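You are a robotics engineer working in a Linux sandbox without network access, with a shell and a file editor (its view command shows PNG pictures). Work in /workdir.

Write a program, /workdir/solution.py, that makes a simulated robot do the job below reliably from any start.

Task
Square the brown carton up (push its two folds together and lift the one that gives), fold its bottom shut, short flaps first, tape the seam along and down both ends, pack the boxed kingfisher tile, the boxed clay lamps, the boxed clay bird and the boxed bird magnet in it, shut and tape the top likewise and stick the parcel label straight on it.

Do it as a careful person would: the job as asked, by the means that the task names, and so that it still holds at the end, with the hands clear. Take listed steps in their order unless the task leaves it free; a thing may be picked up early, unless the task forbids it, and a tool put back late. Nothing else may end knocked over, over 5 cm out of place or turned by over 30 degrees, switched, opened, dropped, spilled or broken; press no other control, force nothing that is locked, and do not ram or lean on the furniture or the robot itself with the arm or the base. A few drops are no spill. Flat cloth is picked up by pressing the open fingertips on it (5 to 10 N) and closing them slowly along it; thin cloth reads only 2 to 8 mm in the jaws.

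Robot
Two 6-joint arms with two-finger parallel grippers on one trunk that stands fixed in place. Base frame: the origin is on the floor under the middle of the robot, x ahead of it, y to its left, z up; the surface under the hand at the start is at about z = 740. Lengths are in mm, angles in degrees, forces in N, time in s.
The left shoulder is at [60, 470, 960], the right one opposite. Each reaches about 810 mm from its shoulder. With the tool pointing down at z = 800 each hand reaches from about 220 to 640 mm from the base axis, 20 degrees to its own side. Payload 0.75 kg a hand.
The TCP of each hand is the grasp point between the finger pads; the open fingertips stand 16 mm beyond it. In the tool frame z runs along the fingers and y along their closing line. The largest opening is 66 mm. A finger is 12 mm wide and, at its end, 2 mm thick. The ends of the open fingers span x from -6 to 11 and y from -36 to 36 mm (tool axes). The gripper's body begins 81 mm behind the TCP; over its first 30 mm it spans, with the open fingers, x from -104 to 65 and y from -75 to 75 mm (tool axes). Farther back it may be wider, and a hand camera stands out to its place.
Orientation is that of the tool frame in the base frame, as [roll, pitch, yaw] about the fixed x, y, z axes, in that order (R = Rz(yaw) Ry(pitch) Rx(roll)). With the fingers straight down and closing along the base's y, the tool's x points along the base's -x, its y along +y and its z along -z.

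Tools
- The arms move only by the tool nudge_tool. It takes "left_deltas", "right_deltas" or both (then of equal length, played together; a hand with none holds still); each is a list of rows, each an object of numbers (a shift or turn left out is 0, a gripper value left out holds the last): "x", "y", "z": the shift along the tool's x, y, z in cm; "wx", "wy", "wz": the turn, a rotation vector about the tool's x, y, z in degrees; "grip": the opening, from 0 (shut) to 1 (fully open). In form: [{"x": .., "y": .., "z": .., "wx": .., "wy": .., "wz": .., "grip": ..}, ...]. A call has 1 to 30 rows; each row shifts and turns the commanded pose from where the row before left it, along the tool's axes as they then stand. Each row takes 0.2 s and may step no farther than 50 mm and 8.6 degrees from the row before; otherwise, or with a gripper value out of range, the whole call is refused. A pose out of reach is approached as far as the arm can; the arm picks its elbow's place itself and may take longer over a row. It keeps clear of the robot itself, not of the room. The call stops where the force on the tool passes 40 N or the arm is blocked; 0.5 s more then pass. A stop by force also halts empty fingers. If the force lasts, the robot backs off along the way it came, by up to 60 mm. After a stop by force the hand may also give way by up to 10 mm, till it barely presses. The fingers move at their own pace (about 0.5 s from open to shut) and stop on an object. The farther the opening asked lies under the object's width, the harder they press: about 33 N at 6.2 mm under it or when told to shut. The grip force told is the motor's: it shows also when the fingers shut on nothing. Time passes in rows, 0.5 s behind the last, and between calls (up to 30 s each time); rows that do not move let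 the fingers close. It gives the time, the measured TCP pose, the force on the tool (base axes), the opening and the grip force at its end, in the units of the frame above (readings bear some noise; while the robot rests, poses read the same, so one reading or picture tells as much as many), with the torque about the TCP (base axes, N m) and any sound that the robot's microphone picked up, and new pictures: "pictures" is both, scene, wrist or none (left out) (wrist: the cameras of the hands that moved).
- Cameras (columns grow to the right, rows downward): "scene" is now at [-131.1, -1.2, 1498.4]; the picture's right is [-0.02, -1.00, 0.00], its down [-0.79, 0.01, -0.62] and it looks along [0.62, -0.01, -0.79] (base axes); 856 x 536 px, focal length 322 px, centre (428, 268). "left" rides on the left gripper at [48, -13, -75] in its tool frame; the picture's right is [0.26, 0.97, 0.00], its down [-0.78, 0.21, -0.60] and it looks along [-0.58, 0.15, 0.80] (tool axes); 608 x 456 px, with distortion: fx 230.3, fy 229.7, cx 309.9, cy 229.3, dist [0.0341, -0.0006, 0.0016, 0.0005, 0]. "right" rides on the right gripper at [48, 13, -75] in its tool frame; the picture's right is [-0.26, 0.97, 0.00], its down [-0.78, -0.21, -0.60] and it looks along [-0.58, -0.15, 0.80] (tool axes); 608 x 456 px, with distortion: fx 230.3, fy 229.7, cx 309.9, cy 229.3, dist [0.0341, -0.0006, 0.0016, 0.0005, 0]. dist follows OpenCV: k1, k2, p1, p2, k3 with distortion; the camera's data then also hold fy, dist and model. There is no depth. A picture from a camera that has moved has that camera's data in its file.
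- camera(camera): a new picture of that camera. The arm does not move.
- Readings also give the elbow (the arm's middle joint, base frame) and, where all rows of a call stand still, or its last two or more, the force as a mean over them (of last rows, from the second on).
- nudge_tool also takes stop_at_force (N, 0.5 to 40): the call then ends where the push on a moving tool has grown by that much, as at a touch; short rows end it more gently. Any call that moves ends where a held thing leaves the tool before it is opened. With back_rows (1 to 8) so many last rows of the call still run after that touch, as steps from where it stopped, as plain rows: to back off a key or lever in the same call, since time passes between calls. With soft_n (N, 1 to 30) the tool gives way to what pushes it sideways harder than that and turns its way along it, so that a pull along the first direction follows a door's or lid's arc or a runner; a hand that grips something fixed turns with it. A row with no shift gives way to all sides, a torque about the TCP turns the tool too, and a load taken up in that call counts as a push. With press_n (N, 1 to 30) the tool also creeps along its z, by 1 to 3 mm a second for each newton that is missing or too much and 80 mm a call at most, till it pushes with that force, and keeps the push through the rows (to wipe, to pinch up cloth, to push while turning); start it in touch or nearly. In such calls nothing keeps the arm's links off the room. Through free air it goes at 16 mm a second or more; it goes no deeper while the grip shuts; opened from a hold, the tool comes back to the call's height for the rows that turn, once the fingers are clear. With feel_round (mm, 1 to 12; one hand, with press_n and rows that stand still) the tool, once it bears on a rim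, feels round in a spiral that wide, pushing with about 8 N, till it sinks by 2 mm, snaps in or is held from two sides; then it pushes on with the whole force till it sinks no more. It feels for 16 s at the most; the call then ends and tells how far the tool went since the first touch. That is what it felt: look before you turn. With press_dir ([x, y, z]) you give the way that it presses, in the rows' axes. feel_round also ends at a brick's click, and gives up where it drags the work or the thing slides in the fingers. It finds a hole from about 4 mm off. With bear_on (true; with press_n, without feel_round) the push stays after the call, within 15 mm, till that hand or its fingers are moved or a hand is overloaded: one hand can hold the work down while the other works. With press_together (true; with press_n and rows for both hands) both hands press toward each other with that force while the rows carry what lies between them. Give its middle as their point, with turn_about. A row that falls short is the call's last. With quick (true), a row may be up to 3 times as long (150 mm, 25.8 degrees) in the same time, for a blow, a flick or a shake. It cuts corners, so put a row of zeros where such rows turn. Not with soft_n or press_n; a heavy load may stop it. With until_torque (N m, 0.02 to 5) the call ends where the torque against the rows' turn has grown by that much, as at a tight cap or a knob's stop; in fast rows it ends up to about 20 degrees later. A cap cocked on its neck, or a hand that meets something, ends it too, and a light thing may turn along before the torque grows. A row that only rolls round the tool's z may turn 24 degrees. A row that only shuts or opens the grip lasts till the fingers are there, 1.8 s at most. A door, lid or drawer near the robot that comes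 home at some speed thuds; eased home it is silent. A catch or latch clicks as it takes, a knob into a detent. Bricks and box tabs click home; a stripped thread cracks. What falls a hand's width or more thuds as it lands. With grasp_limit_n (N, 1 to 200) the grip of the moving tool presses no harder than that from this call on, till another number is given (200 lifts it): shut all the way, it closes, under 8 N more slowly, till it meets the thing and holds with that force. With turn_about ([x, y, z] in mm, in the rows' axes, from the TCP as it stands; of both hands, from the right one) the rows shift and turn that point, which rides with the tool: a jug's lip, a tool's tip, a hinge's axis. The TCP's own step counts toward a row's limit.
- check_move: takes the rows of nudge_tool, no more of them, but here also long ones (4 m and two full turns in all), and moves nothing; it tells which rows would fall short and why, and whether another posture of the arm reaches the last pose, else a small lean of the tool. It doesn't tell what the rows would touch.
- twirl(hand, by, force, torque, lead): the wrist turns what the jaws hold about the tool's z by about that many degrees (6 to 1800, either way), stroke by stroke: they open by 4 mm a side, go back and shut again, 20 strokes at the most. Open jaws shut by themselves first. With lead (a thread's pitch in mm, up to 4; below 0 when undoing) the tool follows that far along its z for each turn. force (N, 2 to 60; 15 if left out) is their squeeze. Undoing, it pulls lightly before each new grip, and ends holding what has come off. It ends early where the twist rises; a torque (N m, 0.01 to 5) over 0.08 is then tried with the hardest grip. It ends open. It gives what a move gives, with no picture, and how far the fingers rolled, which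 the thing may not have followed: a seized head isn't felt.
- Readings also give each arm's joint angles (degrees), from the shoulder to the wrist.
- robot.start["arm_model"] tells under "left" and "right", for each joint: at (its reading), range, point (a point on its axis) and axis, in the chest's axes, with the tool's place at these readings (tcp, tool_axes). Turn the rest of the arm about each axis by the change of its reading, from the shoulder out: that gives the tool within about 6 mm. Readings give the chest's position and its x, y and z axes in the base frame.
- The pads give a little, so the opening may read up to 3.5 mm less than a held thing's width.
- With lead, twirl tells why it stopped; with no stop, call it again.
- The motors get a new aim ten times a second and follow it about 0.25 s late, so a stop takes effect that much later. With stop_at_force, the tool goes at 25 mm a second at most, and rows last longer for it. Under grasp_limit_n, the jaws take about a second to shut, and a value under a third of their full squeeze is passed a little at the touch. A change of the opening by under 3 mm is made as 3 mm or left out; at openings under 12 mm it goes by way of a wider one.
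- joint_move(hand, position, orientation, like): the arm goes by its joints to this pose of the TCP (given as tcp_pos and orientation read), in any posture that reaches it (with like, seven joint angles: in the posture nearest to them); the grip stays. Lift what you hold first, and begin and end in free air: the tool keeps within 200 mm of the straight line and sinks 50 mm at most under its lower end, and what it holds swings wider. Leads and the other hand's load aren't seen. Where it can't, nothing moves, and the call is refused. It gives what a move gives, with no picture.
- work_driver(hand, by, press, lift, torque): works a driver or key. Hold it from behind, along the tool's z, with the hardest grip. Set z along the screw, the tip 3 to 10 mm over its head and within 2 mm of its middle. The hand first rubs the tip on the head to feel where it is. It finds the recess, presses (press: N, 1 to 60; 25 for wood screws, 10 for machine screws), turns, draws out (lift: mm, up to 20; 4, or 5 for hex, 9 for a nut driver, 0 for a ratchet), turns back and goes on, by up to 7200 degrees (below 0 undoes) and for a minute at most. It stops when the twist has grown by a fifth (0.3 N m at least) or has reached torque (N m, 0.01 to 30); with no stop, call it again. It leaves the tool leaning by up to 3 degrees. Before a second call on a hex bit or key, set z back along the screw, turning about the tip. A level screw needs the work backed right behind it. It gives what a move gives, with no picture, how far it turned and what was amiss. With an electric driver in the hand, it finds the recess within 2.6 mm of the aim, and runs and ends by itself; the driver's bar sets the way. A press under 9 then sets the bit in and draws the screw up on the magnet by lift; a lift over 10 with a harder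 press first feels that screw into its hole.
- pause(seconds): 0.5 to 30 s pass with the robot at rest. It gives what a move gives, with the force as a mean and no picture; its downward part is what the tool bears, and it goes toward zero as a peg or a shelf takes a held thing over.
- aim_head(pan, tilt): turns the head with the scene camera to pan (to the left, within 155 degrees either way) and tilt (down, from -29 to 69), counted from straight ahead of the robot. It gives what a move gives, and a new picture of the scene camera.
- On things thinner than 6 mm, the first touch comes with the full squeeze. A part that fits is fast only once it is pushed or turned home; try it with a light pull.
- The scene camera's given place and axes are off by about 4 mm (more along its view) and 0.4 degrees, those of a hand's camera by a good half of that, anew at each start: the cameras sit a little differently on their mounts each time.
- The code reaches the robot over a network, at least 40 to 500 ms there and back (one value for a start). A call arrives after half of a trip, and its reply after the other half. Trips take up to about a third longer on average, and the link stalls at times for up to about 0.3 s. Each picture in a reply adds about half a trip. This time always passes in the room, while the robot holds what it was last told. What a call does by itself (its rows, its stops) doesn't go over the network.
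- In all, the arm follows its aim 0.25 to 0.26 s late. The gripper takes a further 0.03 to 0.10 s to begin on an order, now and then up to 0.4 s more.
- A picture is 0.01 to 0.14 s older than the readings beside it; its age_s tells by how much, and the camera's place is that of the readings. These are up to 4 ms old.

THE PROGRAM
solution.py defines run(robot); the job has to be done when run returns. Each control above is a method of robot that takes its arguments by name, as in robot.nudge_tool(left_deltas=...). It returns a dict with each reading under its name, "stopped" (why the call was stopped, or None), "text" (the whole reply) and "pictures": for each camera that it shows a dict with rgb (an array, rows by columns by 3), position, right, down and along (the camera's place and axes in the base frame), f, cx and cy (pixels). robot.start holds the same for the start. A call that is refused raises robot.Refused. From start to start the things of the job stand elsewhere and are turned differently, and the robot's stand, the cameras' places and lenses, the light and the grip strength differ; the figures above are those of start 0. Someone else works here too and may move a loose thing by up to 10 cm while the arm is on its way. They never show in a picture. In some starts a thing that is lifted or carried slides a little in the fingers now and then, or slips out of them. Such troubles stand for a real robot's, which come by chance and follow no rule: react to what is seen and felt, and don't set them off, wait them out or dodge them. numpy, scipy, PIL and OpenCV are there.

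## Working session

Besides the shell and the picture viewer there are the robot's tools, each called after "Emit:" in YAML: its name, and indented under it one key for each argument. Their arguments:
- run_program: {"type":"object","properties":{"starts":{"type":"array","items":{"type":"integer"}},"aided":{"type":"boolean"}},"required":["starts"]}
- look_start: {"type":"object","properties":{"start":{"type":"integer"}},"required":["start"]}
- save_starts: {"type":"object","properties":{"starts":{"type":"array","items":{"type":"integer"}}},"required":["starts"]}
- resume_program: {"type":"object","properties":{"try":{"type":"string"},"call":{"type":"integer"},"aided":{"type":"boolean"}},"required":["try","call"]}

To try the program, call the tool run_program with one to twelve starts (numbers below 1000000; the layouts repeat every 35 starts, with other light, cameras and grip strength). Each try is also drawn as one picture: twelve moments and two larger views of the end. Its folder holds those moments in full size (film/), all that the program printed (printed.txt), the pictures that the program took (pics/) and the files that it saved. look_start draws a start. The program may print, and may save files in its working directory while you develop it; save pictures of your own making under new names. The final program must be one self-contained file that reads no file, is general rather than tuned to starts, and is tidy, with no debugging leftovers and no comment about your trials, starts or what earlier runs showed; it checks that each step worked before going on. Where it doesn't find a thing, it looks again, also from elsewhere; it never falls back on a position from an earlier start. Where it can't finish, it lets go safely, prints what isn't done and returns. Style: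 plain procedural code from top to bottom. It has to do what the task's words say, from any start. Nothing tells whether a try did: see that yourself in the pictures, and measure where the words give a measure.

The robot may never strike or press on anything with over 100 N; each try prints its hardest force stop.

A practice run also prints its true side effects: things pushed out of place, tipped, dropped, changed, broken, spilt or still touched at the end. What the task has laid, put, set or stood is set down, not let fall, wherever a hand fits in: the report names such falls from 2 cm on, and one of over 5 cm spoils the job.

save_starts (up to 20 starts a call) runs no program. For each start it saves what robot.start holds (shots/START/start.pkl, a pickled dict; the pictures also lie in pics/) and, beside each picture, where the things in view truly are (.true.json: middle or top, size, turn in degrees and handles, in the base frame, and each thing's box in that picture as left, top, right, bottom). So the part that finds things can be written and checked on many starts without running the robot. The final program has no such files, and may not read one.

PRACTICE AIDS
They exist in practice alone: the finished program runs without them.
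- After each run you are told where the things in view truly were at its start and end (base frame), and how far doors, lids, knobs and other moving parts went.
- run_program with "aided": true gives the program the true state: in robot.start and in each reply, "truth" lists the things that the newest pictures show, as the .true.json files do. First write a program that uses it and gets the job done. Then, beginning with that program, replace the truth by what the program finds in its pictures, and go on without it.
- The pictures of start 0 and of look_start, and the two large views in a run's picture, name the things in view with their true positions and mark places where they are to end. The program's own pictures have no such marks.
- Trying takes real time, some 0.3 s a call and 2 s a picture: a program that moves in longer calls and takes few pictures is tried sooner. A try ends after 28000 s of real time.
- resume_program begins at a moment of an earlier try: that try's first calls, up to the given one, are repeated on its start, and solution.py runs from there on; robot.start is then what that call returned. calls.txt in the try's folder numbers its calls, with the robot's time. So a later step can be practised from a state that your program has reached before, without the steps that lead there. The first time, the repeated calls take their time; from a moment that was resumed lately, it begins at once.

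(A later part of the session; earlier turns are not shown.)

```bash
cd /workdir && wc -l src/*.py dev/*.py && cat src/a_core.py
```

```text
   461 src/a_core.py
   168 src/b_camera.py
    86 src/c_scene.py
   133 src/d1_match.py
    38 src/d2_find.py
   633 src/e_steps.py
    16 dev/aided.py
    33 dev/cam.py
    32 dev/col.py
    11 dev/crop.py
    14 dev/e1.py
   124 dev/e2.py
    47 dev/h.py
    44 dev/kin.py
   125 dev/lib.py
    22 dev/sheet.py
    68 dev/truth.py
    38 dev/vis.py
  2093 total
"""Square up a flat carton, tape its bottom, pack four boxed goods, tape its top and label it.

Lengths are in mm, angles in degrees, forces in N. A pose is (position, rotation matrix).
"""
import itertools
from types import SimpleNamespace

import cv2
import numpy as np
import scipy.sparse as sparse
from scipy.optimize import least_squares, minimize
from scipy.sparse.csgraph import connected_components
from scipy.spatial.transform import Rotation

X, Y, Z = np.eye(3)
HANDS = ("left", "right")
TABLE = 740.0
TIP = np.array([0, 0, 16.0])  # between the fingertips, tool axes
NOW = SimpleNamespace()       # the robot, its newest readings and what is known of the scene
ARM = {}                      # per hand: calibration, aim and command


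class Failed(Exception):
    """A step did not work and could not be mended."""


# ---------------------------------------------------------------- geometry

def unit(v):
    v = np.asarray(v, float)
    return v / np.linalg.norm(v)


def cross(a, b):
    return np.array([a[1] * b[2] - a[2] * b[1], a[2] * b[0] - a[0] * b[2], a[0] * b[1] - a[1] * b[0]])


def sin(a):
    return np.sin(np.radians(a))


def cos(a):
    return np.cos(np.radians(a))


def wrap(a, period=360):
    return (a + period / 2) % period - period / 2


def azimuth(v):
    return np.degrees(np.arctan2(v[1], v[0]))


def rot_y(a):
    c, s = cos(a), sin(a)
    return np.array([[c, 0, s], [0, 1, 0], [-s, 0, c]])


def rot_z(a):
    c, s = cos(a), sin(a)
    return np.array([[c, -s, 0], [s, c, 0], [0, 0, 1]])


def turn(vector):
    return Rotation.from_rotvec(vector, degrees=True).as_matrix()


def turn_of(matrix):
    return Rotation.from_matrix(matrix).as_rotvec(degrees=True)


def tool(along, x=None, y=None):
    """The tool's rotation with its fingers along a direction and its x or y near another."""
    z = unit(along)
    y = cross(z, x) if y is None else np.asarray(y, float)
    y = unit(y - z * (y @ z))
    return np.column_stack([cross(y, z), y, z])


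def leaning(toward, tilt, roll=0):
    """The tool's rotation with its fingers down and its body leaning by `tilt` toward a level direction."""
    return tool(-toward * sin(tilt) - Z * cos(tilt), x=toward * cos(tilt) - Z * sin(tilt)) @ rot_z(roll)


def at(point, rotation, own=TIP):
    """The pose that brings the tool's point `own` to `point`."""
    return np.asarray(point, float) - rotation @ own, rotation


# ---------------------------------------------------------------- the arms

SHOULDER = {"left": np.array([60.0, 470, 960]), "right": np.array([60.0, -470, 960])}
MIRROR = {"left": -1, "right": 1}
UPPER_ARM, ELBOW_SET, FOREARM, WRIST_TO_TCP = 305.85, 11.23, 300.0, 199.7
JOINT_LOW = np.array([-175, -104, 18, -175, -105, -175.0])
JOINT_HIGH = np.array([175, 70, 178, 175, 126, 175.0])
FRICTION = np.array([0.12, 0.5, 0.1, 0.13, 0.12, 0.15])  # lag of each joint, degrees
FRICTION_PER_LOAD = 0.075                                # further lag per N m
SAG = np.array([0, 0.17, 0.09, 0.5, 0.25, 0])            # degrees per N m of the arm's weight
GIVE = np.array([0.35, 0.235, 0.155, 0.85, 0.45, 1.5])   # degrees per N m of outer load
PLATFORM = (175.0, 833.0)                                # its front edge and its top
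BODY = np.array([[-5, y, -95, 30] for y in (-55, 0, 55)]  # balls that cover the hand: x, y, z, radius
                + [[-88, 0, -122, 32], [52, 0, -87, 24], [0, 0, -150, 40], [0, 0, -200, 45]], float)


def links(hand, q):
    """TCP pose, elbow, wrist centre and joint axes for joint angles q."""
    s = MIRROR[hand]
    base = rot_z(s * q[0])
    elbow = SHOULDER[hand] + base @ rot_y(q[1] + ELBOW_SET)[:, 2] * UPPER_ARM
    fore = base @ rot_y(q[1] + q[2])
    wrist = elbow + fore[:, 2] * FOREARM
    rolled = fore @ rot_z(s * q[3])
    rotation = rolled @ rot_y(q[4]) @ rot_z(s * q[5])
    axes = np.array([s * Z, base[:, 1], base[:, 1], s * fore[:, 2], rolled[:, 1], s * rotation[:, 2]])
    return wrist + rotation[:, 2] * WRIST_TO_TCP, rotation, elbow, wrist, axes


def forward(hand, q):
    return links(hand, q)[:2]


def inverse(hand, pose):
    """Both wrist postures that reach the pose; none if it is too far."""
    s = MIRROR[hand]
    w = pose[0] - pose[1][:, 2] * WRIST_TO_TCP - SHOULDER[hand]
    c = (w @ w - UPPER_ARM ** 2 - FOREARM ** 2) / (2 * UPPER_ARM * FOREARM)
    if abs(c) > 1:
        return []
    bend = np.degrees(np.arccos(c))
    lean = np.degrees(np.arctan2(np.hypot(w[0], w[1]), w[2]) - np.arctan2(FOREARM * sin(bend), UPPER_ARM + FOREARM * c))
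    m = (rot_z(azimuth(w)) @ rot_y(lean + bend)).T @ pose[1]
    q4, q5, q6 = azimuth(m[:, 2]), np.degrees(np.arccos(np.clip(m[2, 2], -1, 1))), azimuth([-m[2, 0], m[2, 1]])
    arm = [s * azimuth(w), lean - ELBOW_SET, bend + ELBOW_SET]
    return [np.array(arm + [s * q4, q5, s * q6]), np.array(arm + [s * wrap(q4 + 180), -q5, s * wrap(q6 + 180)])]


def nearest(hand, pose, near):
    options = [near + wrap(q - near) for q in inverse(hand, pose)]
    return min(options, key=lambda q: np.abs(q - near).sum(), default=None)


def margin(q):
    return -99 if q is None else np.minimum(q - JOINT_LOW, JOINT_HIGH - q).min()


def headroom(hand, q):
    """How far the gripper's body, its cameras and the wrist stay clear of the robot's platform."""
    p, rotation = forward(hand, q)
    points = p + BODY[:, :3] @ rotation.T
    ahead, above = points[:, 0] - PLATFORM[0], points[:, 2] - PLATFORM[1]
    return (np.hypot(np.maximum(ahead, 0), np.maximum(above, 0)) + np.minimum(np.maximum(ahead, above), 0) - BODY[:, 3]).min()


def command_for(hand, q, way, push):
    """The pose to ask for so that the soft joints come to q while the tool exerts `push`."""
    arm = ARM[hand]
    p, rotation, elbow, wrist, axes = links(hand, q)
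    pivots = np.array([SHOULDER[hand], SHOULDER[hand], elbow, wrist, wrist, wrist])

    def torque(point, force):
        return (np.cross(point - pivots, force) * axes).sum(1) / 1000

    weight = (torque((SHOULDER[hand] + elbow) / 2, -7.85 * Z) * (np.arange(6) < 2)
              + torque((elbow + wrist) / 2, -7.85 * Z) * (np.arange(6) < 3)
              + torque(wrist + 90 * rotation[:, 2], -8.8 * Z))
    outer = torque(p + rotation @ arm.load_at, -arm.load * Z) + torque(p + rotation @ arm.push_at, -push)
    lag = way * (FRICTION + FRICTION_PER_LOAD * np.abs(weight + outer))
    return q - arm.offset + lag - SAG * weight - GIVE * outer + arm.trim


def call(name, **arguments):
    reply = getattr(NOW.robot, name)(**arguments)
    NOW.read = {key: value for key, value in NOW.read.items() if "mean" not in key}
    NOW.read.update({key: value for key, value in reply.items() if key != "pictures"})
    return reply


def joints_read(hand):
    return np.delete(np.array(NOW.read[hand + "_joint angles"], float), 2)


def pose_read(hand):
    rotation = Rotation.from_euler("xyz", NOW.read[hand + "_orientation"], degrees=True).as_matrix()
    return np.array(NOW.read[hand + "_tcp_pos"], float), rotation


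def joints(hand):
    """The true joint angles, refined by the finer pose reading."""
    rough = joints_read(hand)
    fine = nearest(hand, pose_read(hand), rough)
    if fine is None or np.abs(fine - rough).max() > 0.5:
        fine = rough
    return fine + ARM[hand].offset


def where(hand, own=None):
    """The true pose of the tool, or the true place of one of its points."""
    p, rotation = forward(hand, joints(hand))
    return (p, rotation) if own is None else p + rotation @ own


def aim(hand):
    return forward(hand, ARM[hand].q)


def shifted(hand, by):
    p, rotation = aim(hand)
    return p + by, rotation


def force(hand):
    return np.array(NOW.read.get(hand + "_mean force") or NOW.read[hand + "_contact_force"], float)


def opening(hand):
    return NOW.read[hand + "_grip_width"]


def rebase(hand):
    """Take the place where the hand is as its aim and command, as the robot does after a stop."""
    arm = ARM[hand]
    arm.q, arm.command = joints(hand), pose_read(hand)
    arm.way, arm.trim, arm.push, arm.adrift = np.zeros(6), np.zeros(6), np.zeros(3), True


def play(paths, grip=None, push=None, rest=2, **options):
    """Run the hands along equally long lists of joint angles. True unless the robot stopped them."""
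    commands = {}
    for hand, path in paths.items():
        arm = ARM[hand]
        before, after = arm.push, np.asarray((push or {}).get(hand, arm.push), float)
        commands[hand] = [arm.command]
        for k, q in enumerate(path):
            step = q - arm.q
            arm.way = np.clip(arm.way + step / 0.1, -1, 1)
            arm.trim = arm.trim * np.exp(-np.abs(step) / 12)
            arm.q, arm.push = q, before + (after - before) * (k + 1) / len(path)
            commands[hand].append(forward(hand, command_for(hand, q, arm.way, arm.push)))
        arm.command = commands[hand][-1]
    rows = {hand: [] for hand in paths}
    for k in range(len(commands[hand]) - 1):
        steps = {h: (c[k][1].T @ (c[k + 1][0] - c[k][0]), turn_of(c[k][1].T @ c[k + 1][1])) for h, c in commands.items()}
        parts = 1 + int(max(max(np.linalg.norm(s) / 49, np.linalg.norm(w) / 8.5) for s, w in steps.values()))
        for h, (s, w) in steps.items():
            for i in range(parts):
                values = np.r_[turn(w * i / parts).T @ s / parts / 10, w / parts]
                rows[h].append(dict(zip(("x", "y", "z", "wx", "wy", "wz"), map(float, values))))
    for hand in rows:
        rows[hand] += [{} for _ in range(rest)]
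        if grip and hand in grip:
            rows[hand][0]["grip"] = float(np.clip(grip[hand] / 66, 0, 1))
    for first in range(0, len(rows[hand]), 30):
        reply = call("nudge_tool", **{h + "_deltas": r[first:first + 30] for h, r in rows.items()}, **options)
        NOW.stop = reply["stopped"] or ("short" if "out of reach" in reply["text"] else None)
        if NOW.stop:
            for h in paths:
                rebase(h)
            return False
    return True


def trace(routes, speed, spin, starts=None):
    """Joint paths that lead the hands together on straight lines through their poses; None if out of reach."""
    routes = {h: r if isinstance(r, list) else [r] for h, r in routes.items()}
    paths = {h: [starts[h] if starts else ARM[h].q] for h in routes}
    for k in range(max(map(len, routes.values()))):
        legs = {}
        for h, route in routes.items():
            (p, rotation), goal = forward(h, paths[h][-1]), route[min(k, len(route) - 1)]
            legs[h] = p, rotation, goal[0] - p, turn_of(rotation.T @ goal[1])
        count = max(1, int(np.ceil(5 * max(max(np.linalg.norm(s) / speed, np.linalg.norm(w) / spin) for _, _, s, w in legs.values()) - 0.05)))
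        for h, (p, rotation, s, w) in legs.items():
            for share in np.arange(1, count + 1) / count:
                q = nearest(h, (p + s * share, rotation @ turn(w * share)), paths[h][-1])
                if margin(q) < min(0, margin(paths[h][0])):
                    return None
                paths[h].append(q)
    return {h: path[1:] for h, path in paths.items()}


def by_hand(left, right):
    return {hand: value for hand, value in zip(HANDS, (left, right)) if value is not None}


def go(left=None, right=None, speed=150, spin=35, **options):
    """Move along straight lines through a pose or a list of poses for each hand."""
    paths = trace(by_hand(left, right), speed, spin)
    if paths is None:
        raise Failed("a pose is out of reach")
    if not play(paths, **options):
        raise Failed("a move was stopped: " + NOW.stop)


def both(routes, first, last=None, **options):
    """Move both hands to one pose of their routes, or along a stretch of them."""
    go(*[routes[hand][first] if last is None else routes[hand][first:last] for hand in HANDS], **options)


def posture(hand, pose):
    """The joint angles for a pose, with the forearm rolled least; None if out of reach."""
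    return min((q for q in inverse(hand, pose) if margin(q) > 2), key=lambda q: abs(q[3]), default=None)


def room(hand, poses):
    """The degrees left to joint limits and to a straight wrist on the way through poses, and the first joint angles."""
    found = [(-99, None)]
    for first in inverse(hand, poses[0]):
        path = trace({hand: list(poses)}, 200, 60, {hand: first})
        if path:
            spare = min(min(margin(q), abs(q[4]), headroom(hand, q)) for q in path[hand] + [first])
            found.append((spare - abs(first[3]) / 1000, first))
    return max(found, key=lambda item: item[0])


def roomiest(hand, options, route, enough=22):
    """The first option whose route has room enough, else the best one: its route, first joint angles and the option."""
    best = (3, None, None)
    for option in options:
        spare, first = room(hand, route(option))
        if spare > best[0]:
            best = spare, first, option
        if spare >= enough:
            break
    if best[1] is None:
        raise Failed("a pose is out of reach")
    return route(best[2]), best[1], best[2]


def begin_both(options, route, enough=22, **more):
    """Choose a route for each hand, go to where they begin and give the routes."""
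    chosen = {hand: roomiest(hand, options, lambda option: route(hand, option), enough) for hand in HANDS}
    travel(*[chosen[hand][1] for hand in HANDS], **more)
    return {hand: chosen[hand][0] for hand in HANDS}


def glide(goals, **options):
    """Move evenly by the joints to the angles given per hand."""
    count = 1
    for hand, q in goals.items():
        poses = [forward(hand, ARM[hand].q + (q - ARM[hand].q) * share) for share in np.linspace(0, 1, 9)]
        for a, b in zip(poses, poses[1:]):
            count = max(count, 8 * np.linalg.norm(a[0] - b[0]) / 44, np.linalg.norm(turn_of(a[1].T @ b[1])))
        count = max(count, np.abs(q - ARM[hand].q).max() / 11)
    shares = np.linspace(0, 1, int(np.ceil(count)) + 1)[1:]
    done = play({h: [ARM[h].q + (q - ARM[h].q) * share for share in shares] for h, q in goals.items()}, **options)
    if not done and NOW.stop != "short":
        raise Failed("a move was stopped: " + NOW.stop)
    for hand, q in goals.items():
        if not done or np.abs(joints(hand) - q).max() > 12:
            anchor(hand, q)


def swing(left=None, right=None, **options):
    """Move by the joints through free air. Rows cannot pass a straight wrist, so a short joint move does."""
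    goals = by_hand(left, right)
    for hand in goals:
        if ARM[hand].adrift:
            anchor(hand, ARM[hand].q)
    straight = {h: ARM[h].q + (q - ARM[h].q) * ARM[h].q[4] / (ARM[h].q[4] - q[4]) for h, q in goals.items() if ARM[h].q[4] * q[4] < 0}
    if straight:
        bend = {hand: np.eye(6)[4] * 13 * np.sign(goals[hand][4]) for hand in straight}
        glide({h: straight[h] - bend[h] if h in straight else (ARM[h].q + q) / 2 for h, q in goals.items()}, **options)
        for hand in straight:
            anchor(hand, straight[hand] + bend[hand])
    glide(goals, **options)


def balls(hand, q, width):
    """Middles and radii of balls that cover fingers, gripper and forearm."""
    p, rotation, elbow, wrist, _ = links(hand, q)
    fingers = [[0, side * (width / 2 + out), z, radius] for side in (-1, 1) for out, z, radius in ((0, 10, 8), (4, -10, 15), (8, -35, 22), (10, -62, 27))]
    own = np.vstack([fingers, BODY])
    forearm = wrist + np.outer(np.linspace(0.2, 1, 5), elbow - wrist)
    return np.vstack([p + own[:, :3] @ rotation.T, forearm]), np.r_[own[:, 3], [45] * 5]


def outside(points, block):
    """How far points lie outside a block given as (middle, axes, half sizes); below zero within it."""
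    over = np.abs((points - block[0]) @ block[1]) - block[2]
    return np.linalg.norm(np.maximum(over, 0), axis=-1) + np.minimum(over.max(-1), 0)


def clearances(postures, blocks):
    """For joint angles of both arms: how clear each is of each block, and how clear they are of each other."""
    (a, a_size), (b, b_size) = [balls(hand, postures[hand], opening(hand)) for hand in HANDS]
    apart = (np.linalg.norm(a[:, None] - b, axis=2) - a_size[:, None] - b_size).min()
    return np.array([apart - 15] + [(outside(p, block) - size).min() for p, size in ((a, a_size), (b, b_size)) for block in blocks])


def travel(left=None, right=None, **options):
    """Move to joint angles by a way that keeps clear of the things on the table, raising the arms as need be."""
    goals, blocks = by_hand(left, right), obstacles()
    start = {hand: ARM[hand].q for hand in HANDS}
    end = {**start, **goals}
    needed = np.minimum(20, np.minimum(clearances(start, blocks), clearances(end, blocks)) - 2)

    def aside(postures, up, out):
        return {h: np.maximum(q - [out, up, 0, 0, 0, 0], JOINT_LOW + 5) if h in goals else q for h, q in postures.items()}

    best = (-np.inf, None)
    detours = [(0, 0), (12, 0), (0, 14), (12, 14), (25, 0), (25, 25), (40, 15)]
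    for first, last in sorted(((a, b) for a in detours for b in detours), key=lambda pair: np.sum(pair)):
        stops = [start] + [aside(start, *first)] * any(first) + [aside(end, *last)] * any(last) + [end]
        spare = min((clearances({h: a[h] + (b[h] - a[h]) * share for h in HANDS}, blocks) - needed).min()
                    for a, b in zip(stops, stops[1:])
                    for share in np.linspace(0, 1, 3 + int(max(np.abs(a[h] - b[h]).max() for h in HANDS) / 7)))
        if spare > best[0] + 1:
            best = spare, stops
        if spare >= 0:
            break
    for stop in best[1][1:]:
        swing(*[stop[h] if h in goals else None for h in HANDS], rest=2 if stop is end else 0, **options)


def miss(hand, own=TIP):
    """How far a point of the tool lies from its aim."""
    p, rotation = aim(hand)
    return where(hand, own) - p - rotation @ own


def settle(*hands, within=1.0, own=TIP, along=1):
    """In free air, trim the commands till the tools are at their aims, or are so along an axis."""
    for _ in range(3):
        off = [h for h in hands if np.linalg.norm(miss(h, own) * along) > within and np.linalg.norm(force(h)) < 13]
        if not off:
            break
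        for hand in off:
            arm = ARM[hand]
            rest = np.clip(arm.q - joints(hand), -1.5, 1.5)
            matters = np.abs(rest) > 0.06
            arm.way = np.where(matters, np.sign(rest), arm.way)
            arm.trim = arm.trim + rest * matters * 0.9
        play({h: [ARM[h].q] for h in off}, rest=1)


def jaws(limit=200, **widths):
    """Open or shut the grippers to so many mm, pressing no harder than the limit."""
    rows = {h + "_deltas": [{"grip": float(np.clip(w / 66, 0, 1))}, {}] for h, w in widths.items()}
    call("nudge_tool", grasp_limit_n=limit, **rows)


def anchor(hand, q):
    """Send the arm to joint angles by an absolute command, so that the command is known exactly."""
    arm = ARM[hand]
    arm.way = np.where(np.abs(q - arm.q) > 0.3, np.sign(q - arm.q), arm.way)
    arm.q, arm.trim, arm.push, arm.adrift = q, np.zeros(6), np.zeros(3), False
    asked = command_for(hand, q, arm.way, arm.push)
    arm.command = forward(hand, asked)
    angles = Rotation.from_matrix(arm.command[1]).as_euler("xyz", degrees=True)
    reply = call("joint_move", hand=hand, position=arm.command[0].tolist(), orientation=angles.tolist(),
                 like=np.insert(asked, 2, 0).tolist())
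    if reply["stopped"]:
        rebase(hand)


def wake(robot):
    NOW.robot, NOW.read = robot, {key: value for key, value in robot.start.items() if key != "pictures"}
    for hand in HANDS:
        ARM[hand] = SimpleNamespace(offset=np.zeros(6), load=0.0, load_at=np.zeros(3), push_at=TIP)
        rebase(hand)
```

```bash
cd /workdir && cat src/b_camera.py src/c_scene.py
```

```text
# ---------------------------------------------------------------- the cameras

SURVEY = np.array([[39, 19, 80, -12, 77, 2], [75, -17, 137, -61, 70, -32], [51, -13, 111, -9, 47, 37],
                   [42, 3, 96, 9, 47, 154], [33, 36, 60, -2, 89, 108], [-8, 29, 81, 28, 109, 23],
                   [5, -24, 156, 77, 42, 59], [-48, -35, 155, 51, 56, 63]], float)  # varied postures over the table
CAMERA_DOUBT = {"scene": [0.4] * 3 + [4] * 3, "left": [0.25] * 3 + [2.5] * 3 + [2] * 6,
                "right": [0.25] * 3 + [2.5] * 3 + [2] * 6}  # turn and shift on the mount, then the joints' offsets


def camera_pose(view, error):
    """Where a camera truly was, given its error on the mount and its arm's joint offsets."""
    p, rotation = view.mount
    p, rotation = p + rotation @ error[3:6], rotation @ turn(error[:3])
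    if view.name == "scene":
        return p, rotation
    tcp, axes = forward(view.name, view.q + error[6:])
    return tcp + axes @ p, axes @ rotation


def picture(name):
    """A new picture, with its camera's lens and true pose."""
    data = call("camera", camera=name)["pictures"][name]
    u, _, v = np.linalg.svd(np.column_stack([data["right"], data["down"], data["along"]]))
    view = SimpleNamespace(name=name, rgb=np.ascontiguousarray(data["rgb"], np.uint8),
                           focal=np.array([data["f"], data.get("fy", data["f"])]),
                           middle=np.array([data["cx"], data["cy"]]), lens=np.array(data.get("dist", np.zeros(5)), float),
                           mount=(np.array(data["position"], float), u @ v),
                           arms={hand: (joints(hand), opening(hand)) for hand in HANDS})
    if name in HANDS:
        view.q = joints(name) - ARM[name].offset
        tcp, axes = forward(name, view.q)
        view.mount = axes.T @ (view.mount[0] - tcp), axes.T @ view.mount[1]
    view.eye, view.axes = camera_pose(view, NOW.error[name])
    return view


def distort(view, x, y):
    k1, k2, p1, p2, k3 = view.lens
    r = np.minimum(x * x + y * y, 9)
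    gain = 1 + r * (k1 + r * (k2 + r * k3))
    return x * gain + 2 * p1 * x * y + p2 * (r + 2 * x * x), y * gain + p1 * (r + 2 * y * y) + 2 * p2 * x * y


def project(view, points):
    """The pixels of points; far outside the picture for points behind the camera."""
    local = (points - view.eye) @ view.axes
    depth = np.maximum(local[..., 2], 1e-3)
    return np.stack(distort(view, local[..., 0] / depth, local[..., 1] / depth), -1) * view.focal + view.middle


def rays(view, pixels):
    """The lines of sight through pixels, in the camera's axes, at depth 1."""
    seen = (np.asarray(pixels, float) - view.middle) / view.focal
    true = seen.copy()
    for _ in range(8):
        true += seen - np.stack(distort(view, true[..., 0], true[..., 1]), -1)
    return np.concatenate([true, np.ones_like(true[..., :1])], -1)


def on_level(view, pixels, z):
    """Where the lines of sight through pixels meet the height z."""
    lines = rays(view, pixels) @ view.axes.T
    return view.eye + lines * (z - view.eye[2]) / np.minimum(lines[..., 2:], -1e-3)


def landmarks(views):
    """Spots that three or more views show: per sighting the view, the spot's number and the line of sight."""
    sift, lines, marks, pairs = cv2.SIFT_create(1300, contrastThreshold=0.015), [], [], []
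    for view in views:
        light = cv2.erode(cv2.GaussianBlur(view.rgb.max(2), (0, 0), 1.5), np.ones((7, 7))) > 55
        spots, mark = sift.detectAndCompute(cv2.cvtColor(view.rgb, cv2.COLOR_RGB2GRAY), light.astype(np.uint8))
        lines.append(rays(view, np.array([spot.pt for spot in spots]).reshape(-1, 2)))
        marks.append(np.sqrt(mark / mark.sum(1, keepdims=True)) if spots else None)
    first = np.cumsum([0] + [len(line) for line in lines])
    for i, a in enumerate(views):
        for j, b in enumerate(views[:i]):
            if min(len(lines[i]), len(lines[j])) < 12:
                continue
            alike = marks[i] @ marks[j].T
            best, (second, top) = alike.argmax(1), np.partition(alike, -2, axis=1)[:, -2:].T
            mine = np.flatnonzero((1 - top < 0.64 * (1 - second)) & (alike.argmax(0)[best] == np.arange(len(best))))
            normal = np.cross(lines[i][mine] @ a.axes.T, b.eye - a.eye)
            other = lines[j][best[mine]] @ b.axes.T
            mine = mine[np.abs((normal * other).sum(1)) < 0.15 * np.linalg.norm(normal, axis=1) * np.linalg.norm(other, axis=1)]
            if len(mine) >= 12:
                good = cv2.findEssentialMat(lines[i][mine, :2], lines[j][best[mine], :2], np.eye(3), cv2.RANSAC, 0.99, 0.005)[1]
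                if good is not None and good.sum() >= 12:
                    mine = mine[good.ravel() > 0]
                    pairs.append([first[i] + mine, first[j] + best[mine]])
    if not pairs:
        raise Failed("the cameras show too little to find their places")
    pairs = np.hstack(pairs)
    count, spot = connected_components(sparse.coo_matrix((np.ones(pairs.shape[1]), pairs), (first[-1],) * 2), directed=False)
    seer = np.repeat(np.arange(len(views)), np.diff(first))
    sightings, seers = np.bincount(spot), np.bincount(np.unique(spot * 100 + seer) // 100, minlength=count)
    keep = ((sightings >= 3) & (sightings == seers))[spot]
    return seer[keep], np.unique(spot[keep], return_inverse=True)[1], np.vstack(lines)[keep]


def block_matrix(values, column, columns):
    """A sparse matrix that has each small block of values in rows of its own, at the block column given."""
    return sparse.bsr_matrix((values, column, np.arange(len(values) + 1)),
                             (len(values) * values.shape[1], columns * values.shape[2])).tocsr()


def calibrate(views):
    """Find the joints' offsets and the cameras' errors that make all views agree (bundle adjustment)."""
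    seer, spot, line = landmarks(views)
    doubt = np.concatenate(list(CAMERA_DOUBT.values()))
    part = {"scene": slice(0, 6), "left": slice(6, 18), "right": slice(18, 30)}
    error, count, focal = np.zeros(30), spot.max() + 1, np.array([view.focal[0] for view in views])[seer]

    def summed(values):
        total = np.zeros((count,) + values.shape[1:])
        np.add.at(total, spot, values)
        return total

    for step in range(14):
        effect = np.zeros((len(views), 6, 30))
        for i, view in enumerate(views):
            view.eye, view.axes = camera_pose(view, error[part[view.name]])
            for k in np.arange(30)[part[view.name]]:
                eye, axes = camera_pose(view, (error + 1e-3 * np.eye(30)[k])[part[view.name]])
                effect[i, :, k] = np.r_[(axes @ view.axes.T)[[2, 0, 1], [1, 2, 0]], eye - view.eye] / 1e-3
        eye, axes = np.array([v.eye for v in views])[seer], np.array([v.axes for v in views])[seer]
        if step == 0:
            along = np.einsum("nij,nj->ni", axes, line) / np.linalg.norm(line, axis=1, keepdims=True)
            across = np.eye(3) - along[:, :, None] * along[:, None]
            points = np.linalg.solve(summed(across) + 1e-4 * np.eye(3),
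                                     summed(across @ eye[..., None]) + 1e-4 * np.array([[500], [0], [TABLE]]))[..., 0]
        offset = points[spot] - eye
        local = np.einsum("nji,nj->ni", axes, offset)
        depth = np.maximum(local[:, 2:], 30)
        wrong = (local[:, :2] / depth - line[:, :2]) * focal[:, None]
        weight = (local[:, 2] > 30) / np.sqrt(max(0.7, 12 * 0.55 ** step) ** 2 + (wrong ** 2).sum(1))
        slope = np.concatenate([np.tile(np.eye(2), (len(spot), 1, 1)), (-local[:, :2] / depth)[..., None]], 2)
        by_point = np.einsum("nij,nkj->nik", slope, axes) * (focal * weight / depth[:, 0])[:, None, None]
        by_view = block_matrix(np.concatenate([np.cross(by_point, offset[:, None]), -by_point], 2), seer, len(views))
        by_error, rest = by_view @ effect.reshape(-1, 30), (wrong * weight[:, None]).ravel()
        ease = block_matrix(np.linalg.inv(summed(by_point.transpose(0, 2, 1) @ by_point) + 1e-6 * np.eye(3)), np.arange(count), count)
        by_point = block_matrix(by_point, spot, count)
        shared, pull = by_point.T @ by_error, by_point.T @ rest
        change = -np.linalg.solve(by_error.T @ by_error - shared.T @ (ease @ shared) + np.diag(doubt ** -2.0),
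                                  by_error.T @ rest - shared.T @ (ease @ pull) + error / doubt ** 2)
        error += change
        points -= (ease @ (pull + shared @ change)).reshape(-1, 3)
    NOW.error = {name: error[part[name]] for name in part}
    for view in views:
        view.eye, view.axes = camera_pose(view, NOW.error[view.name])
    return np.median(np.linalg.norm(wrong, axis=1)), points


def survey():
    """Look at the table from many postures and calibrate arms and cameras by it. Gives the views."""
    NOW.error = {name: np.zeros(len(doubt)) for name, doubt in CAMERA_DOUBT.items()}
    call("aim_head", pan=0, tilt=50)
    views = []
    for q in SURVEY:
        swing(q, q, rest=3)
        views += [picture(hand) for hand in HANDS]
    views.append(picture("scene"))
    NOW.calibration = calibrate(views)
    for hand in HANDS:
        ARM[hand].offset = NOW.error[hand][6:]
        ARM[hand].q = ARM[hand].q + ARM[hand].offset
    return views


# ---------------------------------------------------------------- the things

LONG, WIDE, FLAP = 106.75, 76.75, 76.0  # from the carton's middle to its walls' middle planes; a flap's length
STANCES = {"sleeve": (True, 78.5, 0), "bottom up": (False, 126.5, 0),  # lying, height of the middle, angle of the far flaps
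           "on its side": (True, 78.5, 90), "upright": (False, 52.25, 90)}
GUN_GRIP, GUN_ROLLER = np.array([-38, -17, -9.0]), np.array([141.5, -50.5, 0])  # gun axes: x to its head, z up as it lies
GUN_WEIGHT, GUN_WEIGHT_AT = 3.8, np.array([15, -7, 0.0])
BOARD = TABLE + 12
GOODS = {"kingfisher tile": SimpleNamespace(size=(85, 54, 26), colour="teal", place=(-60, 0)),  # place: along and across the carton
         "clay lamps": SimpleNamespace(size=(96, 50, 30), colour="red", place=(62, 0)),
         "clay bird": SimpleNamespace(size=(62, 42, 36), colour="yellow", place=(0, -36)),
         "bird magnet": SimpleNamespace(size=(58, 46, 22), colour="white", place=(0, 36))}


def carton_state(place, az, stance, shear=90.0):
    """The carton over a place. Its long side e heads to az; flaps: right, left, far, near, 90 when shut."""
    return SimpleNamespace(middle=np.r_[place[:2], TABLE], az=az, stance=stance, shear=shear, flaps=np.zeros(4))


def sleeve():
    """Of the lying carton: the middle of the wall on the table, the way to its right and the way from the robot."""
    e = rot_z(NOW.box.az) @ X
    return NOW.box.middle, e, cross(Z, e)


def lid():
    """Of the standing carton: the middle of its shut top, the way along the seam and the way across."""
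    middle, e, m = sleeve()
    return middle + Z * (STANCES[NOW.box.stance][1] + 52.25), e, m


def carton_faces(box):
    """The corners of the four walls, the four near flaps and the four far flaps."""
    lying, height, far = STANCES[box.stance]
    side = 2 * WIDE * np.array([cos(box.shear), sin(box.shear), 0])
    a, b = np.array([-LONG, -WIDE, 0]), np.array([LONG, -WIDE, 0])
    walls, flaps = [], [[], []]
    for k, (p, q) in enumerate(((b, b + side), (a + side, a), (b + side, a + side), (a, b))):
        along, hinge = unit(q - p), 46.5 if k < 2 else 50.5
        walls.append([p - Z * hinge, q - Z * hinge, q + Z * hinge, p + Z * hinge])
        for found, end, angle in zip(flaps, (Z, -Z), (box.flaps[k], far)):
            base, reach = [p + along * 3 + end * hinge, q - along * 3 + end * hinge], FLAP * (end * cos(angle) + cross(Z, along) * sin(angle))
            found.append(base + [base[1] + reach, base[0] + reach])
    return np.array(walls + flaps[0] + flaps[1]) @ (rot_z(box.az) @ turn(X * 90 * lying)).T + box.middle + Z * height


def good_faces(name, good):
    """The corners of a good's top and of its four sides."""
    ring = np.array([[1, 1], [-1, 1], [-1, -1], [1, -1], [1, 1]])
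    faces = [[[*p, 1] for p in ring[:4]]] + [[[*p, -1], [*q, -1], [*q, 1], [*p, 1]] for p, q in zip(ring, ring[1:])]
    return np.array(faces) * np.array(GOODS[name].size) / 2 @ rot_z(good.az).T + good.middle


def dotted(faces, step=7):
    """Points all over four-cornered faces."""
    points = []
    for a, b, _, d in faces:
        u, v = [np.linspace(0, 1, 2 + int(np.linalg.norm(corner - a) / step)) for corner in (b, d)]
        points.append((a + u[:, None, None] * (b - a) + v[:, None] * (d - a)).reshape(-1, 3))
    return np.vstack(points)


def obstacles():
    """Blocks to keep clear of: the low things on the table, the leaflet behind the carton's first place, the carton."""
    axes = rot_z(NOW.box.az)
    corners = carton_faces(NOW.box).reshape(-1, 3) @ axes
    low, high = corners.min(0), corners.max(0) + Z * 30 * (NOW.carried is not None)
    return [(np.array([0, 0, TABLE]), np.eye(3), np.array([2000, 2000, 95])),
            (np.r_[NOW.origin + [400, -75], TABLE], np.eye(3), np.array([200, 320, 270])),
            (axes @ (low + high) / 2, axes, (high - low) / 2)]


def work_place():
    """A free place between the boards, where the flat carton lay, that both hands reach well."""
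    x, y = NOW.origin
    return np.array([max(x - 115, 355), np.clip(20, y - 168, y + 15)])


def roll_place():
    return np.array([max(NOW.origin[0] - 92, 360), work_place()[1]])


def tape_place():
    return np.array([385, np.clip(0, NOW.origin[1] - 151, NOW.origin[1])])
```

```bash
cd /workdir && cat src/d1_match.py src/d2_find.py tmp/t2.py
```

```text
# ---------------------------------------------------------------- matching shapes to pictures

COLOURS = {"teal": (155, 195, 0.17, 1, 0.15, 1), "red": (-15, 18, 0.35, 1, 0.15, 1), "yellow": (44, 62, 0.55, 1, 0.25, 1),
           "white": (-60, 300, 0, 0.2, 0.55, 1), "grey": (-60, 300, 0, 0.22, 0, 0.62), "blue": (198, 230, 0.33, 1, 0.15, 1),
           "orange": (18, 46, 0.62, 1, 0.25, 1), "card": (22, 52, 0.25, 0.8, 0.15, 1)}  # ranges of hue, saturation, value


def digest(view):
    """Add to a view its colours, its edges' doubled directions, and where the arms leave it free."""
    rgb = cv2.GaussianBlur(view.rgb.astype(np.float32) / 255, (0, 0), 0.6)
    view.hsv = cv2.cvtColor(rgb, cv2.COLOR_RGB2HSV)
    view.hsv[..., 0] -= 360 * (view.hsv[..., 0] > 300)
    arms = np.zeros(rgb.shape[:2], np.uint8)
    for hand, (q, width) in view.arms.items():
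        middles, sizes = balls(hand, q, width)
        middles, sizes = np.vstack([middles, np.linspace(SHOULDER[hand], links(hand, q)[2], 6)]), np.r_[sizes, [55] * 6]
        for pixel, depth, size in zip(project(view, middles), (middles - view.eye) @ view.axes[:, 2], sizes):
            if depth > 15 and np.abs(pixel).max() < 3000:
                cv2.circle(arms, tuple(map(int, pixel)), int(view.focal[0] * (size * 1.3 + 10) / depth), 1, -1)
    dark = (view.hsv[..., 2] < 0.14) | (view.hsv[..., 2] < 0.42) & (view.hsv[..., 1] < 0.33) & (np.abs(view.hsv[..., 0] - 105) > 40)
    view.free = 1 - cv2.dilate(cv2.morphologyEx(arms * dark, cv2.MORPH_OPEN, np.ones((2, 2))), np.ones((5, 5))).astype(np.float32)
    gx, gy = [cv2.Sobel(np.log(rgb + 0.12), -1, dx, 1 - dx, scale=1 / 8) for dx in (1, 0)]
    xx, yy, xy = (gx * gx).mean(2), (gy * gy).mean(2), (gx * gy).mean(2)
    steep = np.sqrt(xx + yy) + 1e-6
    view.layers = {("edges", 0): np.dstack([yy - xx, -2 * xy]) * (view.free / steep / (steep + 0.05))[..., None], ("free", 0): view.free}
    return view


def look(*names):
    return [digest(picture(name)) for name in names]


def sample(view, name, pixels, blur=0):
    """The edges, the free share or a colour's share at rows of pixels, blurred by about so many pixels."""
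    level = int(np.clip(np.round(np.log2(blur + 1e-3)) + 1, 0, 6))
    if (name, 0) not in view.layers:
        view.layers[name, 0] = cv2.inRange(view.hsv, COLOURS[name][::2], COLOURS[name][1::2]) * view.free / 255
    if (name, level) not in view.layers:
        view.layers[name, level] = cv2.GaussianBlur(view.layers[name, 0], (0, 0), 2 ** (level - 1))
    return cv2.remap(view.layers[name, level], np.clip(pixels, -9, 9999).astype(np.float32), None, cv2.INTER_LINEAR)


def outline(corners, step):
    """Points along the sides of a polygon, and the side's direction at each."""
    sides = np.roll(corners, -1, 0) - corners
    lengths = np.linalg.norm(sides, axis=1)
    count = int(lengths.sum() / step) + 1
    side, share = np.divmod(np.interp((np.arange(count) + 0.5) / count * lengths.sum(), np.r_[0, np.cumsum(lengths)], np.arange(len(sides) + 1)), 1)
    side = side.astype(int)
    return corners[side] + sides[side] * share[:, None], sides[side] / lengths[side, None]


def shape(faces, colours, step):
    """Convex faces with marks on them: points on their edges, and points within that are to have their colours."""
    faces, colours = [np.asarray(face, float) for face in faces], np.broadcast_to(colours, len(faces))
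    edges, within = [outline(face, step) for face in faces], {}
    for face, colour in zip(faces, colours):
        for share in (0.85, 0.5) if colour else ():
            within.setdefault(colour, []).append(outline(face.mean(0) + (face - face.mean(0)) * share, step * 2)[0])
    points, along = map(np.vstack, zip(*edges))
    return SimpleNamespace(faces=faces, marks={"edges": points, **{name: np.vstack(p) for name, p in within.items()}}, along=along)


def in_sight(eye, points, faces):
    """Which points no face hides from the eye."""
    seen, lines = np.ones(len(points), bool), points - eye
    for face in faces:
        sides = np.roll(face, -1, 0) - face
        normal = unit(cross(sides[0], sides[1]))
        inward = np.cross(normal, sides) / np.linalg.norm(sides, axis=1, keepdims=True)
        height, beyond = (eye - face[0]) @ normal, (points - face[0]) @ normal
        behind = np.flatnonzero(beyond * np.sign(height) < -0.4)
        through = eye + lines[behind] * (height / (height - beyond[behind]))[:, None]
        seen[behind[(through @ inward.T - (face * inward).sum(1)).min(1) > -0.5]] = False
    return seen


def edge_support(view, points, along, shifts, blur):
    """For each shift and each point: how well the picture has an edge there that runs the given way."""
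    way = project(view, points + along) - project(view, points)
    double = 2 * np.arctan2(way[:, 1], way[:, 0])
    return (sample(view, "edges", project(view, points + shifts[:, None]), blur) * np.column_stack([np.cos(double), np.sin(double)])).sum(2)


def visible(views, model, pose):
    return [{name: in_sight((view.eye - pose[0]) @ pose[1], points, model.faces) for name, points in model.marks.items()} for view in views]


def support(views, model, pose, sight, shifts, blur):
    """For each shift of a posed shape: the edge and the colour found at its marks; and how many of each are in view."""
    found, counts = np.zeros((2, len(shifts))), np.zeros(2)
    for view, seen in zip(views, sight):
        pixels = blur * view.focal[0] / np.linalg.norm(pose[0] - view.eye)
        for name, points in model.marks.items():
            if seen[name].any():
                points, kind = pose[0] + points[seen[name]] @ pose[1].T, int(name != "edges")
                if kind:
                    found[1] += sample(view, name, project(view, points + shifts[:, None]), pixels).sum(1)
                else:
                    found[0] += edge_support(view, points, model.along[seen[name]] @ pose[1].T, shifts, pixels).sum(1) * max(1, pixels / 2) ** 0.7
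                counts[kind] += sample(view, "free", project(view, points[None])).sum()
    return found, counts


def fit(views, model, pose, reach, swing, plane=np.eye(3), coarse=None):
    """Shift a shape within a plane and turn it there, from coarse to fine, till it matches the views.

    Gives its pose, and the shares of its edges and of its colours that the views show.
    """
    size, step = np.linalg.norm(model.marks["edges"], axis=1).mean(), min(max(reach / 5, 2), 8 + reach / 60)
    weights = np.array([1, 0.4 * len(model.marks["edges"]) / max(1, sum(map(len, model.marks.values())) - len(model.marks["edges"]))])
    best, used = [(0, pose)], coarse or views
    while step > 0.25:
        across, turns = np.arange(-round(reach / step), round(reach / step) + 1) * step, int(np.ceil(np.radians(swing) * size / step))
        shifts, found = np.stack(np.meshgrid(across, across, 0), -1).reshape(-1, 3) @ plane.T, []
        for _, (p, rotation) in best:
            sights = {}
            for angle in np.linspace(-swing, swing, 2 * turns + 1):
                turned, key = (p, turn(plane[:, 2] * angle) @ rotation), round(angle / 40)
                sights[key] = sights.get(key) or visible(used, model, turned)
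                worth = weights @ support(used, model, turned, sights[key], shifts, step * 0.55)[0]
                found += [(worth[k], (p + shifts[k], turned[1])) for k in np.argsort(-worth)[:1 + len(shifts) // 300]]
        best = []
        for worth, (p, rotation) in sorted(found, key=lambda item: -item[0])[:300]:
            if len(best) < step - 1.5 * bool(best) and all(np.linalg.norm(p - q) + np.linalg.norm(rotation - r) * size > 3 * step for _, (q, r) in best) or not best:
                best.append((worth, (p, rotation)))
        used, step = views, step / 2
        reach, swing = 2 * step, min(swing, np.degrees(2 * step / size))
    pose = best[0][1]
    found, counts = support(views, model, pose, visible(views, model, pose), np.zeros((1, 3)), 0.5)
    return pose, found[:, 0] / (counts + 10)


# ---------------------------------------------------------------- finding the things

def oblong(x0, x1, y0, y1, z):
    return np.array([[x0, y0, z], [x1, y0, z], [x1, y1, z], [x0, y1, z]], float)


def disc(x, y, z, radius):
    return np.array([[x + radius * cos(a), y + radius * sin(a), z] for a in range(0, 360, 18)])


def good_shape(name):
    """A box whose top shows a picture on white and a name on the box's colour."""
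    (length, width, height), colour = np.array(GOODS[name].size) / 2, GOODS[name].colour
    tops = [oblong(-length, -0.08 * length, -width, width, height), oblong(-0.08 * length, length, -width, width, height)]
    return shape(tops + list(good_faces(name, SimpleNamespace(middle=0 * Z, az=0))[1:]), ["white", colour] + [colour] * 4, 4)


def gun_shape():
    """The two faces of the roll and its hub, and the handle."""
    faces = [disc(39, 7.5, side * z, radius) for side in (1, -1) for z, radius in ((24, 55), (25, 37))]
    return shape(faces + [oblong(-153, -27, -27, -7, z) for z in (9, -9)], ["orange", "blue"] * 2 + ["blue"] * 2, 5)


def label_shape():
    return shape([oblong(-57, 57, -38, 38, 0)], "white", 4)


def feeder_shape():
    """The label and the top of its feeder."""
    return shape([oblong(-57, 57, -38, 38, 0), oblong(-25, 86, -59, 59, -0.6)], ["white", "grey"], 4)


def carton_shape(box):
    if box.shear < 10:
        return shape([oblong(-102, 42, -126.5, 126.5, 7), oblong(48, 252, -126.5, 126.5, 10.5), oblong(-105, 255, -50, 50, 11)], "card", 9)
    return shape((carton_faces(box) - box.middle) @ rot_z(box.az), "card", 9)
exec(open('/workdir/dev/vis.py').read())
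def best_views(V,p,k=6):
    ok=[v for v in V[:-1] if np.all(np.abs(project(v,p)-v.middle)<v.middle-40)]
    return sorted(ok,key=lambda v:np.linalg.norm(v.eye-p))[:k]+V[-1:]
def rep(tag,res,t,add=0,per=360):
    (p,R),q=res;print('%s %s %.1f q%.2f,%.2f'%(tag,(p-t['centre'])[:2],wrap(azimuth(R[:,0])-t['yaw']-add,per),*q),end=' | ')
for run in sys.argv[1:]:
    d=looks(run)[0];t0=time.time();V=[digest(v) for v in pics(d)];T=d['truth'];S=V[-1:];print(run,end=' ')
    def two(model,p,az,reach,swing):
        (p,R),q=fit(S,model,(np.array(p,float),rot_z(az)),reach,swing);print('(%.2f,%.2f)'%tuple(q),end='')
        return fit(best_views(V,p),model,(p,R),8,6)
    r=two(carton_shape(SimpleNamespace(shear=2)),[450,100,TABLE],-90,250,30);rep('flat',r,T['brown carton']);o=r[0][0]
    rep('gun',two(gun_shape(),[o[0],o[1]-350,781],0,200,45),T['blue tape gun'])
    rep('label',two(feeder_shape(),[o[0],o[1]-480,827],0,200,45),T['parcel label'],90)
    for n in GOODS: rep(n[-5:],two(good_shape(n),[o[0],o[1]+290,BOARD+GOODS[n].size[2]/2],0,240,180),T['boxed '+n])
    print('%.1fs'%(time.time()-t0))
```

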